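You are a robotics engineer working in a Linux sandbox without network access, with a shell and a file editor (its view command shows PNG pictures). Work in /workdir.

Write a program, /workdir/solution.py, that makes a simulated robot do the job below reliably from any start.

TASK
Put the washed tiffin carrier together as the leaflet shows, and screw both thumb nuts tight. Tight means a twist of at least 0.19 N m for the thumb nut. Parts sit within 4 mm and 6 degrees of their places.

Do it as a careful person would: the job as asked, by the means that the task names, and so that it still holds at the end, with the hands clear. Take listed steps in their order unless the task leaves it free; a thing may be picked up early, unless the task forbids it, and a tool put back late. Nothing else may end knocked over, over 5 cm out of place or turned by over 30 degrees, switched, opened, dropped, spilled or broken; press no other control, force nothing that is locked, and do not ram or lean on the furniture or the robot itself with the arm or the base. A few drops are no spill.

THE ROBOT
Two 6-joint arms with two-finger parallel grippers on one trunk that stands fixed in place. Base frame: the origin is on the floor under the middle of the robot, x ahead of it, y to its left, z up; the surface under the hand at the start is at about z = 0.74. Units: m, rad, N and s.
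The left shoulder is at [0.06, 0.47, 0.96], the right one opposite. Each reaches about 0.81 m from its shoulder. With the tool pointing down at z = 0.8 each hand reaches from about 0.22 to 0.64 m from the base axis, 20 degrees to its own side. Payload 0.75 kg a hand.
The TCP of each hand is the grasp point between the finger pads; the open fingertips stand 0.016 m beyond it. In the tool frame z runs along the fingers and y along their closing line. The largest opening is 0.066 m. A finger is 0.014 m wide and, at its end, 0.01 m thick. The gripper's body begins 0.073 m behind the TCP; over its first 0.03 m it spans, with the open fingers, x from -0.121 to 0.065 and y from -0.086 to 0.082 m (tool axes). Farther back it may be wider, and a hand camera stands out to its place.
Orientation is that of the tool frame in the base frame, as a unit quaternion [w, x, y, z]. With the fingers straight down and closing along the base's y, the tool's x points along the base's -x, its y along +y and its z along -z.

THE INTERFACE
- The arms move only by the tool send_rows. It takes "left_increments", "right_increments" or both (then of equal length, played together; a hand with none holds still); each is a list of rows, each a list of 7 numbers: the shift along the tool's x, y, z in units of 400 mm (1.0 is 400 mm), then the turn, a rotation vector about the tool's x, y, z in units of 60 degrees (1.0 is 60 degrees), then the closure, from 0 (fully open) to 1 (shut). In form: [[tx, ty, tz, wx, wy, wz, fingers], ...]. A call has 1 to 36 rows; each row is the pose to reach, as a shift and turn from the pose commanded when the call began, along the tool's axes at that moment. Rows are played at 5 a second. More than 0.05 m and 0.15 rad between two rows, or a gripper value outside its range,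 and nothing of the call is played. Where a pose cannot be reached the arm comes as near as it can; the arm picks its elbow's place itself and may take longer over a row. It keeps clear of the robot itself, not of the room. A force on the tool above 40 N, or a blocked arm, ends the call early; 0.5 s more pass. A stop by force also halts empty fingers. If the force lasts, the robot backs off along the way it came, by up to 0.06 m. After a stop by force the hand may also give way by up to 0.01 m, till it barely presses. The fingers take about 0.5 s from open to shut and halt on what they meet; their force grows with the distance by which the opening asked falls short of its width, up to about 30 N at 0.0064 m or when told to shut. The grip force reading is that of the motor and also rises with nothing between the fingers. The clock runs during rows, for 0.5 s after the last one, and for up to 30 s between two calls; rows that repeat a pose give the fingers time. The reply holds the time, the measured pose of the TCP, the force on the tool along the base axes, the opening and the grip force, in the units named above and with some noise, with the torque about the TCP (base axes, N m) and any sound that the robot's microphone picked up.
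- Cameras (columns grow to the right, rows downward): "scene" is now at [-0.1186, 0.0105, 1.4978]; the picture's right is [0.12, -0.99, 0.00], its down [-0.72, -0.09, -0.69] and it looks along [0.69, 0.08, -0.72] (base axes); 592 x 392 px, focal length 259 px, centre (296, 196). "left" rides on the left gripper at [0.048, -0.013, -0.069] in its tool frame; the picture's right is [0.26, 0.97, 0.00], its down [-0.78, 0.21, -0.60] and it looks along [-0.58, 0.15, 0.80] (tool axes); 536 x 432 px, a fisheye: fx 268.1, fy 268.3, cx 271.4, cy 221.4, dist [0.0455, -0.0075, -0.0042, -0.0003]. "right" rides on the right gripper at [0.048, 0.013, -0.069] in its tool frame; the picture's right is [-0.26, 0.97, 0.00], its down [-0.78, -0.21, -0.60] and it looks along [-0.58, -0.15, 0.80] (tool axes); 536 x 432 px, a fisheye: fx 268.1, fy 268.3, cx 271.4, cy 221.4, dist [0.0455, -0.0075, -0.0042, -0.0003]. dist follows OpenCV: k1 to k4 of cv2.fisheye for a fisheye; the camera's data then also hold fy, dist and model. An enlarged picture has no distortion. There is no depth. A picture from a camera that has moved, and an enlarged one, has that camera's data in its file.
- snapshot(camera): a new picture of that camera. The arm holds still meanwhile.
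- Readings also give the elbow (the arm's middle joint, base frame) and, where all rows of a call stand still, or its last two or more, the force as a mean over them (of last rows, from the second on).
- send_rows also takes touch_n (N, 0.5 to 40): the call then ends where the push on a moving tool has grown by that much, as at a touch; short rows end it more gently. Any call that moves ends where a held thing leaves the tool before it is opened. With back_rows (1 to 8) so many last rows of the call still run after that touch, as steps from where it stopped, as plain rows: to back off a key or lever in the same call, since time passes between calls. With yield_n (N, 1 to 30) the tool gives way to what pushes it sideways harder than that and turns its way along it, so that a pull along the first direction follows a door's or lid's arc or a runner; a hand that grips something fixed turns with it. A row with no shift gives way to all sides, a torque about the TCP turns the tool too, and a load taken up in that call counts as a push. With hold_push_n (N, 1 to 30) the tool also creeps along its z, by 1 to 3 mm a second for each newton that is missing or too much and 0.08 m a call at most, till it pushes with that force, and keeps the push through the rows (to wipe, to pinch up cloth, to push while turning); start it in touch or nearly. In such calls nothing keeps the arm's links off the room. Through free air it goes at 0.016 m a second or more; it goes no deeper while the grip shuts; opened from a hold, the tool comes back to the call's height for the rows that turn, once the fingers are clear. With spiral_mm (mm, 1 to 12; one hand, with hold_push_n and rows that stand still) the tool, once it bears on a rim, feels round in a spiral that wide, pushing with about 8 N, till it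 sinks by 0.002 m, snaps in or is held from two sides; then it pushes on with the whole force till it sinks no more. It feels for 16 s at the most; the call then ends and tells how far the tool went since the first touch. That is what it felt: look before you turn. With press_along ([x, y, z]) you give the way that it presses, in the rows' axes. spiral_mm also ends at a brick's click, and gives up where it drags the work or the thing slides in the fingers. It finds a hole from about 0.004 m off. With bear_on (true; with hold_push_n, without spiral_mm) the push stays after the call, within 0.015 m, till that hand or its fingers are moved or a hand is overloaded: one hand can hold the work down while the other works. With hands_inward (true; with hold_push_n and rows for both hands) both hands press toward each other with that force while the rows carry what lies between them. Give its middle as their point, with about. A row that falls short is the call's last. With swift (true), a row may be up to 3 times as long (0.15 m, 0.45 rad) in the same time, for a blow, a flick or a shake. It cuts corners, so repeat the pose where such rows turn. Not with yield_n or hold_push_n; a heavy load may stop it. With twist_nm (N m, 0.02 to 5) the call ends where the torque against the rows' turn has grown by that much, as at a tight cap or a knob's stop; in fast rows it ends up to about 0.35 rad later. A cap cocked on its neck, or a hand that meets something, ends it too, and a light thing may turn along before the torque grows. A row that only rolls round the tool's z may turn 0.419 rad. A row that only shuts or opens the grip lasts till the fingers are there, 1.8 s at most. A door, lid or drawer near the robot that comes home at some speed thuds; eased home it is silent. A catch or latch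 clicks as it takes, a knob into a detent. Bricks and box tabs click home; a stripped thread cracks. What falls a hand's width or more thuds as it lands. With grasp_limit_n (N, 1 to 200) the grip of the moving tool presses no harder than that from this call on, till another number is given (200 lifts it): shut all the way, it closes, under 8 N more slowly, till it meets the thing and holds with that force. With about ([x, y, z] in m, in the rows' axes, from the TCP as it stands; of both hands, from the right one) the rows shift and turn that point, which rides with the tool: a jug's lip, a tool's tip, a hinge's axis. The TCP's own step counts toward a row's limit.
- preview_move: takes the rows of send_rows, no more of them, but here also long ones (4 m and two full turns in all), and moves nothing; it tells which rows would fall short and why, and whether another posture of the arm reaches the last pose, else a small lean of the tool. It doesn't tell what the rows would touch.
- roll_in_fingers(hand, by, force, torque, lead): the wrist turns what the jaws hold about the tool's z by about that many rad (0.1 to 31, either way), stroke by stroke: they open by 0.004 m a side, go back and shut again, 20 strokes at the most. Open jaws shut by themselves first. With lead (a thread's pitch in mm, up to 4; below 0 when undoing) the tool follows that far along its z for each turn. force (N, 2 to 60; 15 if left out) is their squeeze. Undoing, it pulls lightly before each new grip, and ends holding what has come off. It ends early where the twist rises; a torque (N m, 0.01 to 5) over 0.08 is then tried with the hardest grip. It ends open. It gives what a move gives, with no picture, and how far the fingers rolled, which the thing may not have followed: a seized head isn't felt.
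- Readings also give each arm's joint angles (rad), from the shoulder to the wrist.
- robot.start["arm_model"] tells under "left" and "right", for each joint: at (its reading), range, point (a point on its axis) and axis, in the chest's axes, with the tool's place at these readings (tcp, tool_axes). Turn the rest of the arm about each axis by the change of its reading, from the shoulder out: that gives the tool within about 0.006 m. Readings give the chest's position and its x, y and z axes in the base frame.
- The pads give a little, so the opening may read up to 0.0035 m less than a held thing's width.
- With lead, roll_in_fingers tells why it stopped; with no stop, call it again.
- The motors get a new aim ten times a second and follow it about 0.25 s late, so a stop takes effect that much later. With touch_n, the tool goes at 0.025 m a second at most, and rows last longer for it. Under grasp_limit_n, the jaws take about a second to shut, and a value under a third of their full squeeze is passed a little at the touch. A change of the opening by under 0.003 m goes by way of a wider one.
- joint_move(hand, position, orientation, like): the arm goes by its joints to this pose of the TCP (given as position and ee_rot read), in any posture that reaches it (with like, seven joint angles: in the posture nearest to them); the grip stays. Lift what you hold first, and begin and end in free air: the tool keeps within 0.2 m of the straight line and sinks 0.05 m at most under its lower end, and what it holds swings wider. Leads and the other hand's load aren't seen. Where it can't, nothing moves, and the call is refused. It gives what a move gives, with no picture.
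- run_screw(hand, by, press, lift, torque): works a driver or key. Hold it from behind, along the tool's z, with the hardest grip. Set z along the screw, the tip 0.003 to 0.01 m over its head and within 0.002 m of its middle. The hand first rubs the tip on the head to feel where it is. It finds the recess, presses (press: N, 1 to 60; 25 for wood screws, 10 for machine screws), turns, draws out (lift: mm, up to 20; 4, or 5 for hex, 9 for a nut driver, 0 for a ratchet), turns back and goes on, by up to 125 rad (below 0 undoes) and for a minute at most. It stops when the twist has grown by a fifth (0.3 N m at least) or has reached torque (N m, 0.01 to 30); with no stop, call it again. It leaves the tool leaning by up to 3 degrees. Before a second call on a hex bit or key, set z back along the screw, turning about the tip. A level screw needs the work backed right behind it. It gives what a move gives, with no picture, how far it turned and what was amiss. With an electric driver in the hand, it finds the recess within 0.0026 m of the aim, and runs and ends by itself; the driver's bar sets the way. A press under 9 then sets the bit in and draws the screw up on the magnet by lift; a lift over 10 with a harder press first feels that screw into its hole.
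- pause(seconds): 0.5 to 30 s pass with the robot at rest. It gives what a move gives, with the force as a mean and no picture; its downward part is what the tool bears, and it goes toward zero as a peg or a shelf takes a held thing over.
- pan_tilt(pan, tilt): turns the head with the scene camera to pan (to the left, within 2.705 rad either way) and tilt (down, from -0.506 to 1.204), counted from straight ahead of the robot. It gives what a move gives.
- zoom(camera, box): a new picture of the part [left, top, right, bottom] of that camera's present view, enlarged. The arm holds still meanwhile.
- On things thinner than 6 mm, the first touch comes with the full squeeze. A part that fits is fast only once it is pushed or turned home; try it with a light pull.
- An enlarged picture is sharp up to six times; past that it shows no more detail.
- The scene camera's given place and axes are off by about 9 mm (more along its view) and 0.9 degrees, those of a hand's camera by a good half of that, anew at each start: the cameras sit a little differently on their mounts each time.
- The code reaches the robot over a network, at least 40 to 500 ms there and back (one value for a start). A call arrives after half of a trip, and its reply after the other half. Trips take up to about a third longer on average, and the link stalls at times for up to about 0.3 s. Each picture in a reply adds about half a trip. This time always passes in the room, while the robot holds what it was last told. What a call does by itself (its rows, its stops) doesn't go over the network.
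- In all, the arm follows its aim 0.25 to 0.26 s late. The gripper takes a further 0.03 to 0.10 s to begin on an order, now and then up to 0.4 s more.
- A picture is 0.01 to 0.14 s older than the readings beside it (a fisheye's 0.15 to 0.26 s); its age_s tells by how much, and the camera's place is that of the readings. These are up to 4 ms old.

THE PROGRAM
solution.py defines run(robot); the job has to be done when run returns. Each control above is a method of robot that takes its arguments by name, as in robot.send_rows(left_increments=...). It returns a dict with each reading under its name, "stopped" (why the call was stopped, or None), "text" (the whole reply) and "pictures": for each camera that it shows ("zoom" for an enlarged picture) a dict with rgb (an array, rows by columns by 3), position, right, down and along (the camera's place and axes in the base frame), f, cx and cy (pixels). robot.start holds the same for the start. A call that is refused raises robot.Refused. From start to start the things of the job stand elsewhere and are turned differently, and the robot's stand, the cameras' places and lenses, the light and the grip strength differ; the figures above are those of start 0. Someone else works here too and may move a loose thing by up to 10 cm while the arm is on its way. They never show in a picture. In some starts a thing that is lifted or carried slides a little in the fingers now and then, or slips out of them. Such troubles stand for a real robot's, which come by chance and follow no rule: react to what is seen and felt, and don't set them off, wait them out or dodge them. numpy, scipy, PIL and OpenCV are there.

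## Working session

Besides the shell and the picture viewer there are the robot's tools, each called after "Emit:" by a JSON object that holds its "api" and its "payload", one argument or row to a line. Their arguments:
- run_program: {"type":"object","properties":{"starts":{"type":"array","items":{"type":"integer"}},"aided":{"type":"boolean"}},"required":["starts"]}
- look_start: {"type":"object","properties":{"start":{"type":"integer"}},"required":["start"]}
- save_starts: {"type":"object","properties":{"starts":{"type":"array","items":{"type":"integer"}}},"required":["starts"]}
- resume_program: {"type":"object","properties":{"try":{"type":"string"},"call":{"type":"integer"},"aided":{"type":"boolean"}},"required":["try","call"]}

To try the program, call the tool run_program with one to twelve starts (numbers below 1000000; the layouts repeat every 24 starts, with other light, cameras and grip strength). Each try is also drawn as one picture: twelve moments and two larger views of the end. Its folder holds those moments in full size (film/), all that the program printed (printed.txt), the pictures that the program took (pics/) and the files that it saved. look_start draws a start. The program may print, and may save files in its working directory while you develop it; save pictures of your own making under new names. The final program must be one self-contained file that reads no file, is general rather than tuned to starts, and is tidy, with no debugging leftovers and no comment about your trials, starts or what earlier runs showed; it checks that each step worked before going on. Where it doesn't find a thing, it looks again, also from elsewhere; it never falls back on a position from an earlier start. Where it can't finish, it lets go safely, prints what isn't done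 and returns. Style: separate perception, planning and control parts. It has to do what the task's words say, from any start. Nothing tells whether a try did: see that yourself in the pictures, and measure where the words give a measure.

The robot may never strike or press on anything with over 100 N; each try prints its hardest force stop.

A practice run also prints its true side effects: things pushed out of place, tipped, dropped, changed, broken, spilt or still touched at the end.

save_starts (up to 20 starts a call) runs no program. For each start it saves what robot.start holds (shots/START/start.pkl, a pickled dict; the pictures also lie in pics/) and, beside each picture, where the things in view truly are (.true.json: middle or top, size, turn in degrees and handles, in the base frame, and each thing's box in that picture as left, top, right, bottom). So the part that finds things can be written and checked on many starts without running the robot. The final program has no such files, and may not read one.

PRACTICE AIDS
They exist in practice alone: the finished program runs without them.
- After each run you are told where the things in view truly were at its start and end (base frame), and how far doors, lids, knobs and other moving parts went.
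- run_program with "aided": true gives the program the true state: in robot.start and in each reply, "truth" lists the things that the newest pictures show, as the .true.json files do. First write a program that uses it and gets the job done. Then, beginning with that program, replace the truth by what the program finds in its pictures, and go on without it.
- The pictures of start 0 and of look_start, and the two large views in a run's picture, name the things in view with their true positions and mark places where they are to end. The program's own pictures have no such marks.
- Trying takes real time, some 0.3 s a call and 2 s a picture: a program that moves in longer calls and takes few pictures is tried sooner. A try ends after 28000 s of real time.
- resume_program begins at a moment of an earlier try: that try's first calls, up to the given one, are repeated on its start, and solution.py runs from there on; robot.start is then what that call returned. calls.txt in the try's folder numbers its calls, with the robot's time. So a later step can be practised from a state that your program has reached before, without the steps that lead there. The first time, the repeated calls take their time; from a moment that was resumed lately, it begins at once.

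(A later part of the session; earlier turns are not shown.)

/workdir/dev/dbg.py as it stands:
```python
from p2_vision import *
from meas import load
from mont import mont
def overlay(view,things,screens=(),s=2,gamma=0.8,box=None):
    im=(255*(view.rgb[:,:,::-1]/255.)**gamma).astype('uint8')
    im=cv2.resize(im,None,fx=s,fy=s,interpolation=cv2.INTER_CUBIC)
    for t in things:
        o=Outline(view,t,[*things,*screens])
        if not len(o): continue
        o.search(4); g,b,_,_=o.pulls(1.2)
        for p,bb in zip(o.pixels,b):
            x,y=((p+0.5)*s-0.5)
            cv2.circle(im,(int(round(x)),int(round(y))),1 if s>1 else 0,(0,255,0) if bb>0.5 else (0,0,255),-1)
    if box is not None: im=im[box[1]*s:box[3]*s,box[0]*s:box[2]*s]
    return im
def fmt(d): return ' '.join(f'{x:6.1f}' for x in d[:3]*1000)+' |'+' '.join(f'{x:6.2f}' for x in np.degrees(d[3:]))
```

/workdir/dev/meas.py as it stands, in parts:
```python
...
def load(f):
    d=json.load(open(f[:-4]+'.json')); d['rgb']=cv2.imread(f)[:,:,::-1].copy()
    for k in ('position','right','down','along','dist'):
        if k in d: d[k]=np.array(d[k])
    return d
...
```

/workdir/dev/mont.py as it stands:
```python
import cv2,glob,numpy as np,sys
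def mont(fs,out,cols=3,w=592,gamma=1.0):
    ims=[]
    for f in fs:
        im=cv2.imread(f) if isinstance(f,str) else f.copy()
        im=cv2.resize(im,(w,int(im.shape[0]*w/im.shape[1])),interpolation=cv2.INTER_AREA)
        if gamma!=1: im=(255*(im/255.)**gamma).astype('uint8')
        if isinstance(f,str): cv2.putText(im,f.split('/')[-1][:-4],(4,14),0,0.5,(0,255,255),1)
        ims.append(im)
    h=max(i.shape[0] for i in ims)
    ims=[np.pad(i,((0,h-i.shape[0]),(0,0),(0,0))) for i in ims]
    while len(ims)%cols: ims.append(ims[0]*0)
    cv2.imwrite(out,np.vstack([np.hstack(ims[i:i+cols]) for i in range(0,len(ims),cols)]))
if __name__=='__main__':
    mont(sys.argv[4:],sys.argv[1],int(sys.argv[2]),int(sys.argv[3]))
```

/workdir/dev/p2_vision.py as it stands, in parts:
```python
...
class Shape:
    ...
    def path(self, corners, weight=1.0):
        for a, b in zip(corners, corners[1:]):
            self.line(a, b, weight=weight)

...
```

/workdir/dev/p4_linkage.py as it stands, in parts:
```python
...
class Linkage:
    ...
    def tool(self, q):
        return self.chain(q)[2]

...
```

```bash
cd /workdir
cat tmp/cal2.py | head -80; python3 -c "
import pickle,sys; sys.path.insert(0,'dev')
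C=pickle.load(open('tmp/cal_0.pkl','rb')); print({k:type(v) for k,v in C.items()})"; head -50 tmp/o0.txt
```

```text
import sys,pickle,glob; sys.path.insert(0,'dev')
from dbg import *; from shapes_param import *; from base import q2R
s=int(sys.argv[1]); D=pickle.load(open(f'runs/008_start{s}/data.pkl','rb'))
T=truth_things(s)
V=[View(d['pics'][0]) for d in D if d['cam']=='scene']; cam=V[0].camera; c0=cam.pose
for v in V: v.camera=cam
print(best_step(V,T,cam,grid(0,0,0,span(.036,.004),span(.036,.004),span(.02,.007)),5))
for v in V: v._maps={}
adjust(V,T,{cam:spread(.01,DEG)},reaches=(10,6,4))
b={t:spread((.0002,.0002,.0001),(.001,.001,.1*DEG)) for t in T}; b[cam]=spread(.01,DEG)
adjust(V,T,b,reaches=(3,2))
print('scene',fmt(difference(cam.pose,c0)))
def fingers(w,hull=True):
    sh=Shape()
    A,B,C,D=np.reshape([4.9,1.5,20, -4.9,1.2,20, -29,7,-50, 18,20,-34],(4,3))*MM
    for s in (1,-1):
        f=lambda p:np.array([p[0],s*(p[1]+w/2),p[2]])
        sh.line(f(A),f(A+0.8*(D-A)),side=[0,s,0],shade=1)
        sh.line(f(B),f(B+0.9*(C-B)),side=[0,-s,0],shade=1)
        sh.line(f(A),f(B),side=[0,-s,0],shade=1)
        if hull: sh.hull([f(np.array(p)*MM) for p in [(5.5,0,21),(-5.5,0,21),(5,3,21),(-5,3,21),(-31,6,-55),(-31,30,-55),(24,5,-50),(24,28,-50),(19,21,-34),(-31,6,-73),(15,30,-73)]])
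    return sh
out=dict(scene=cam.pose,things=[t.pose for t in T],hand=[])
mount={}
for h in ('left','right'):
    d=[d for d in D if d['cam']==h][3]
    v=View(d['pics'][0]); v.camera.pose=MOUNT[h]; th=Node(np.eye(4),fingers(0.066,False))
    best_step([v],[th],v.camera,grid(span(.012,.002),span(.012,.002),span(.015,.003),0,0,0),3)
    adjust([v],[th],{v.camera:spread(0.005,0.5*DEG)},reaches=(6,3,2)); mount[h]=v.camera.pose
    print(h,'mount',fmt(difference(mount[h],MOUNT[h])))
ims=[]
for i,d in enumerate(D):
    h=d['cam']
    if h=='scene': continue
    tool=pose(d['last'][h+'_position'],q2R(d['last'][h+'_ee_rot']))
    vs=[View(p) for p in d['pics']]; c=Node(vs[0].given@inverse(MOUNT[h])@mount[h]); c1=c.pose
    for v in vs: v.camera=c
    fin=Node(c.pose@inverse(mount[h]),fingers(d['last'][h+'_gripper_width']))
    st=grid(0,0,0,span(.1,.02),span(.1,.02),span(.06,.03)); st[:,:3]=np.cross(st[:,3:],c.pose[:3,3]-fin.pose[:3,3])
    st=(st[:,None]+grid(span(.007,.007),span(.007,.007),0,0,0,0)[None]).reshape(-1,6)
    sc=best_step(vs[:1],T,c,st,4,[fin]); vs[0]._maps={}
    for r in ((8,6),(4,3)):
        fin.pose=c.pose@inverse(mount[h]); adjust(vs[:1],T,{c:spread(.01,3*DEG)},[fin],reaches=r)
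    fin.pose=c.pose@inverse(mount[h]); adjust(vs,T,{c:spread(.01,3*DEG)},[fin],reaches=(5,3,2))
    fin.pose=c.pose@inverse(mount[h])
    os_=[Outline(vs[0],t,T+[fin]) for t in T]; sup=sum(o.support()*len(o) for o in os_)/sum(map(len,os_))
    read=vs[0].given@inverse(MOUNT[h]); e=difference(fin.pose,read); et=np.r_[read[:3,:3].T@e[:3],read[:3,:3].T@e[3:]]
    print(h[0],i,f'{sc:.2f} {sup:.2f}',fmt(e),np.array(d['last'][h+'_joint angles'])[[0,1,3,4,5,6]].round(2))
    out['hand'].append(dict(i=i,pose=c.pose,sup=sup,tool=fin.pose,read=read))
    if i%6==0: ims.append(overlay(vs[-1],T,[fin]))
out['mount']=mount
pickle.dump(out,open(f'tmp/cal_{s}.pkl','wb'))
mont(ims,f'tmp/a{s}.png',4,480)
{'scene': <class 'numpy.ndarray'>, 'things': <class 'list'>, 'hand': <class 'list'>, 'mount': <class 'dict'>}
0.7148811866918904
scene    6.3    7.3  -12.3 |  0.92   0.19  -0.19
left mount    3.3   -5.9   -1.9 |  0.57   0.21  -0.20
right mount    1.2    1.3    5.0 | -0.08   0.63   0.48
l 6 0.80 0.73   -3.4   -1.2    0.1 | -1.07  -1.36  -2.82 [ 0.51 -0.04  1.82  0.    1.36  0.51]
l 7 0.77 0.73   -3.5   -1.2    0.2 | -1.05  -1.39  -2.80 [ 0.51 -0.04  1.82  0.    1.36  0.51]
l 8 0.78 0.75   -4.0   -2.4    1.2 | -0.74  -1.63  -2.83 [ 0.51 -0.04  1.82  0.    1.36  0.51]
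l 9 0.79 0.72   -3.6   -0.9   -0.1 | -1.07  -1.42  -2.85 [ 0.51 -0.04  1.81  0.    1.36  0.51]
l 10 0.79 0.73   -3.7   -1.0   -0.1 | -1.07  -1.41  -2.83 [ 0.51 -0.04  1.81  0.    1.36  0.51]
l 11 0.74 0.63   -1.0   -2.5    0.5 | -0.85  -0.90  -2.68 [ 0.51 -0.04  1.81  0.    1.36  1.31]
l 12 0.76 0.64   -2.1   -3.7    0.1 | -0.71  -0.96  -2.95 [ 0.51 -0.04  1.81  0.    1.36  2.11]
l 13 0.80 0.71   -0.7    0.7    0.8 | -1.43  -0.89  -2.84 [ 0.51 -0.04  1.81  0.    1.36 -0.28]
l 14 0.77 0.67   -0.6    0.1   -0.5 | -1.48  -0.96  -2.68 [ 0.51 -0.04  1.81  0.    1.36 -1.08]
l 15 0.80 0.73   -3.5   -1.0    0.1 | -1.07  -1.40  -2.90 [ 0.52 -0.04  1.81  0.    1.36  0.51]
l 16 0.79 0.72   -3.3   -0.1    2.4 | -1.78  -0.23  -3.02 [ 1.05  0.45  1.18 -0.    1.52  1.05]
l 17 0.79 0.74   -3.9   -2.6    3.4 | -1.42  -0.14  -3.12 [ 1.05  0.45  1.17 -0.01  1.52  2.54]
l 18 0.78 0.72   -4.0   -1.6    0.2 | -1.19  -1.33  -2.86 [0.69 0.53 1.04 0.   1.58 0.7 ]
l 19 0.81 0.68   -4.7   -0.9   -0.2 | -0.88  -2.07  -2.73 [0.35 0.49 1.12 0.01 1.54 0.36]
l 20 0.79 0.68   -2.3   -2.0   -0.8 | -0.16  -1.64  -2.15 [0.35 0.55 1.36 0.01 1.23 0.36]
l 21 0.80 0.76   -2.2   -1.9    0.5 | -0.87  -1.07  -2.61 [ 0.61 -0.01  2.23  0.01  0.92  0.61]
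l 22 0.81 0.78   -5.9   -2.8   -0.7 |  0.26  -0.39  -2.72 [ 0.86 -0.16  2.5  -0.72  0.58  1.44]
l 23 0.86 0.69   -2.9   -1.6   -0.7 | -1.48   0.87  -2.69 [ 0.67  0.37  1.69 -0.39  1.41  0.8 ]
l 24 0.77 0.69   -2.1    2.7   -0.6 | -0.41  -3.14  -1.45 [ 0.22  0.16  2.03  0.61  0.95 -0.15]
l 25 0.79 0.72   -2.8   -0.5   -0.5 | -1.14  -1.35  -2.88 [ 0.51 -0.03  1.82  0.01  1.35  0.51]
r 26 0.81 0.75    1.2   -1.9    3.6 | -2.01   0.82  -2.22 [ 0.51 -0.04  1.82  0.01  1.36  0.5 ]
r 27 0.82 0.77   -0.7   -2.8   -0.0 | -1.62   0.26  -2.05 [ 0.51 -0.04  1.82  0.01  1.36  0.5 ]
r 28 0.83 0.76   -0.4   -2.8    0.5 | -1.69   0.43  -2.11 [ 0.51 -0.04  1.82  0.01  1.36  0.5 ]
r 29 0.77 0.82    2.5   -2.2    3.7 | -1.98   1.18  -2.29 [ 0.51 -0.04  1.82  0.01  1.36  0.5 ]
r 30 0.75 0.82    2.5   -2.2    3.8 | -2.00   1.17  -2.27 [ 0.51 -0.04  1.82  0.01  1.36  0.5 ]
r 31 0.80 0.72    3.9   -5.9   -2.9 | -0.74   0.75  -1.67 [ 0.51 -0.04  1.82  0.01  1.36 -0.29]
r 32 0.78 0.73    1.4   -4.6   -2.3 | -1.02   0.34  -2.15 [ 0.51 -0.04  1.82  0.01  1.36 -1.09]
r 33 0.80 0.75   -0.3    6.8    4.6 | -3.75   0.73  -2.19 [ 0.51 -0.04  1.82  0.01  1.36  1.3 ]
r 34 0.86 0.75    6.5   15.7    4.9 | -5.56   1.75  -2.55 [ 0.51 -0.04  1.82  0.01  1.36  2.1 ]
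r 35 0.75 0.80    2.6   -2.2    3.5 | -1.98   1.11  -2.27 [ 0.51 -0.04  1.82  0.01  1.36  0.52]
r 36 0.76 0.75    0.5   -3.0   -1.9 | -1.55  -0.52  -2.40 [1.05 0.43 1.19 0.   1.51 1.04]
r 37 0.82 0.73    2.8   -1.5   -1.8 | -1.46  -0.14  -2.07 [ 1.05  0.44  1.18 -0.    1.52  2.54]
r 38 0.82 0.72   -3.3   -2.6   -4.2 | -1.34  -0.79  -2.45 [0.69 0.52 1.05 0.01 1.57 0.7 ]
r 39 0.78 0.65   -4.0   -0.7   -2.3 | -1.25  -0.14  -2.41 [0.35 0.48 1.14 0.01 1.53 0.36]
r 40 0.77 0.71   -2.1   -1.5    5.5 | -2.28   1.28  -2.36 [0.35 0.55 1.36 0.01 1.22 0.35]
r 41 0.83 0.78    0.3    0.9    4.8 | -3.68   0.69  -1.88 [ 0.61 -0.01  2.22  0.01  0.92  0.6 ]
r 42 0.76 0.82   -1.1   -5.3    2.7 | -0.43   0.16  -1.97 [ 0.86 -0.16  2.51 -0.72  0.58  1.45]
r 43 0.83 0.73   -2.3    0.7   -4.0 | -0.75   1.38  -1.07 [ 0.22  0.14  2.06  0.64  0.94 -0.17]
r 44 0.95 0.86   -7.3    0.2    0.1 | -3.37  -2.30  -1.95 [ 0.66  0.37  1.69 -0.38  1.41  0.78]
r 45 0.74 0.78    0.4   -4.3   -3.7 | -1.15   0.20  -1.76 [ 0.51 -0.02  1.8   0.01  1.35  0.51]
```

```bash
cd /workdir; ls runs/00[467]_start18/pics/*zoom*.png | wc -l; cd dev; python3 mont.py ../tmp/a.png 6 310 $(ls ../runs/00[467]_start18/pics/*zoom*.png | tail -30); python3 -c "
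import pickle; print({k:round(v,2) for k,v in pickle.load(open('../tmp/g.pkl','rb')).items()})"
```

```text
34
{'rod': np.float64(74.28), 'rod_r': np.float64(2.66), 'rod_h': np.float64(181.97), 'thread': 16, 'disc_r': np.float64(63.87), 'disc_h': np.float64(5.73), 'tab_w': np.float64(10.85), 'tab_h': np.float64(5.41), 'rim_ri': np.float64(57.08), 'rim_ro': np.float64(60.94), 'rim_zi': np.float64(54.68), 'rim_zo': np.float64(54.64), 'wall_r': np.float64(60.35), 'lug_z': np.float64(44.31), 'lug_t': 4, 'lug_ro': np.float64(8.97), 'lug_ri': np.float64(4.49), 'lug': np.float64(74.24), 's1': np.float64(19.54), 's2': np.float64(25.57), 'sw': np.float64(1.28), 'bot_z': 5, 'lid_r': np.float64(60.99), 'lid_z': np.float64(9.54), 'knob_r': np.float64(11.86), 'knob_z': np.float64(30.21), 'knob_lo': np.float64(17.79), 'h_w': np.float64(12.98), 'h_t': np.float64(3.31), 'h_x': np.float64(36.61), 'h_ut': np.float64(2.2), 'h_hole': np.float64(4.14), 'grip_r': np.float64(7.72), 'grip_z': np.float64(62.01), 'h_top': np.float64(72.08), 'h_end': np.float64(86.16), 'hole': np.float64(74.33), 'nut_r': np.float64(12.46), 'nut_z': np.float64(17.01), 'nut_lo': np.float64(6.53), 'nut_hole': np.float64(3.31), 'nut_ro': np.float64(12.85), 'col_r': 8}
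```

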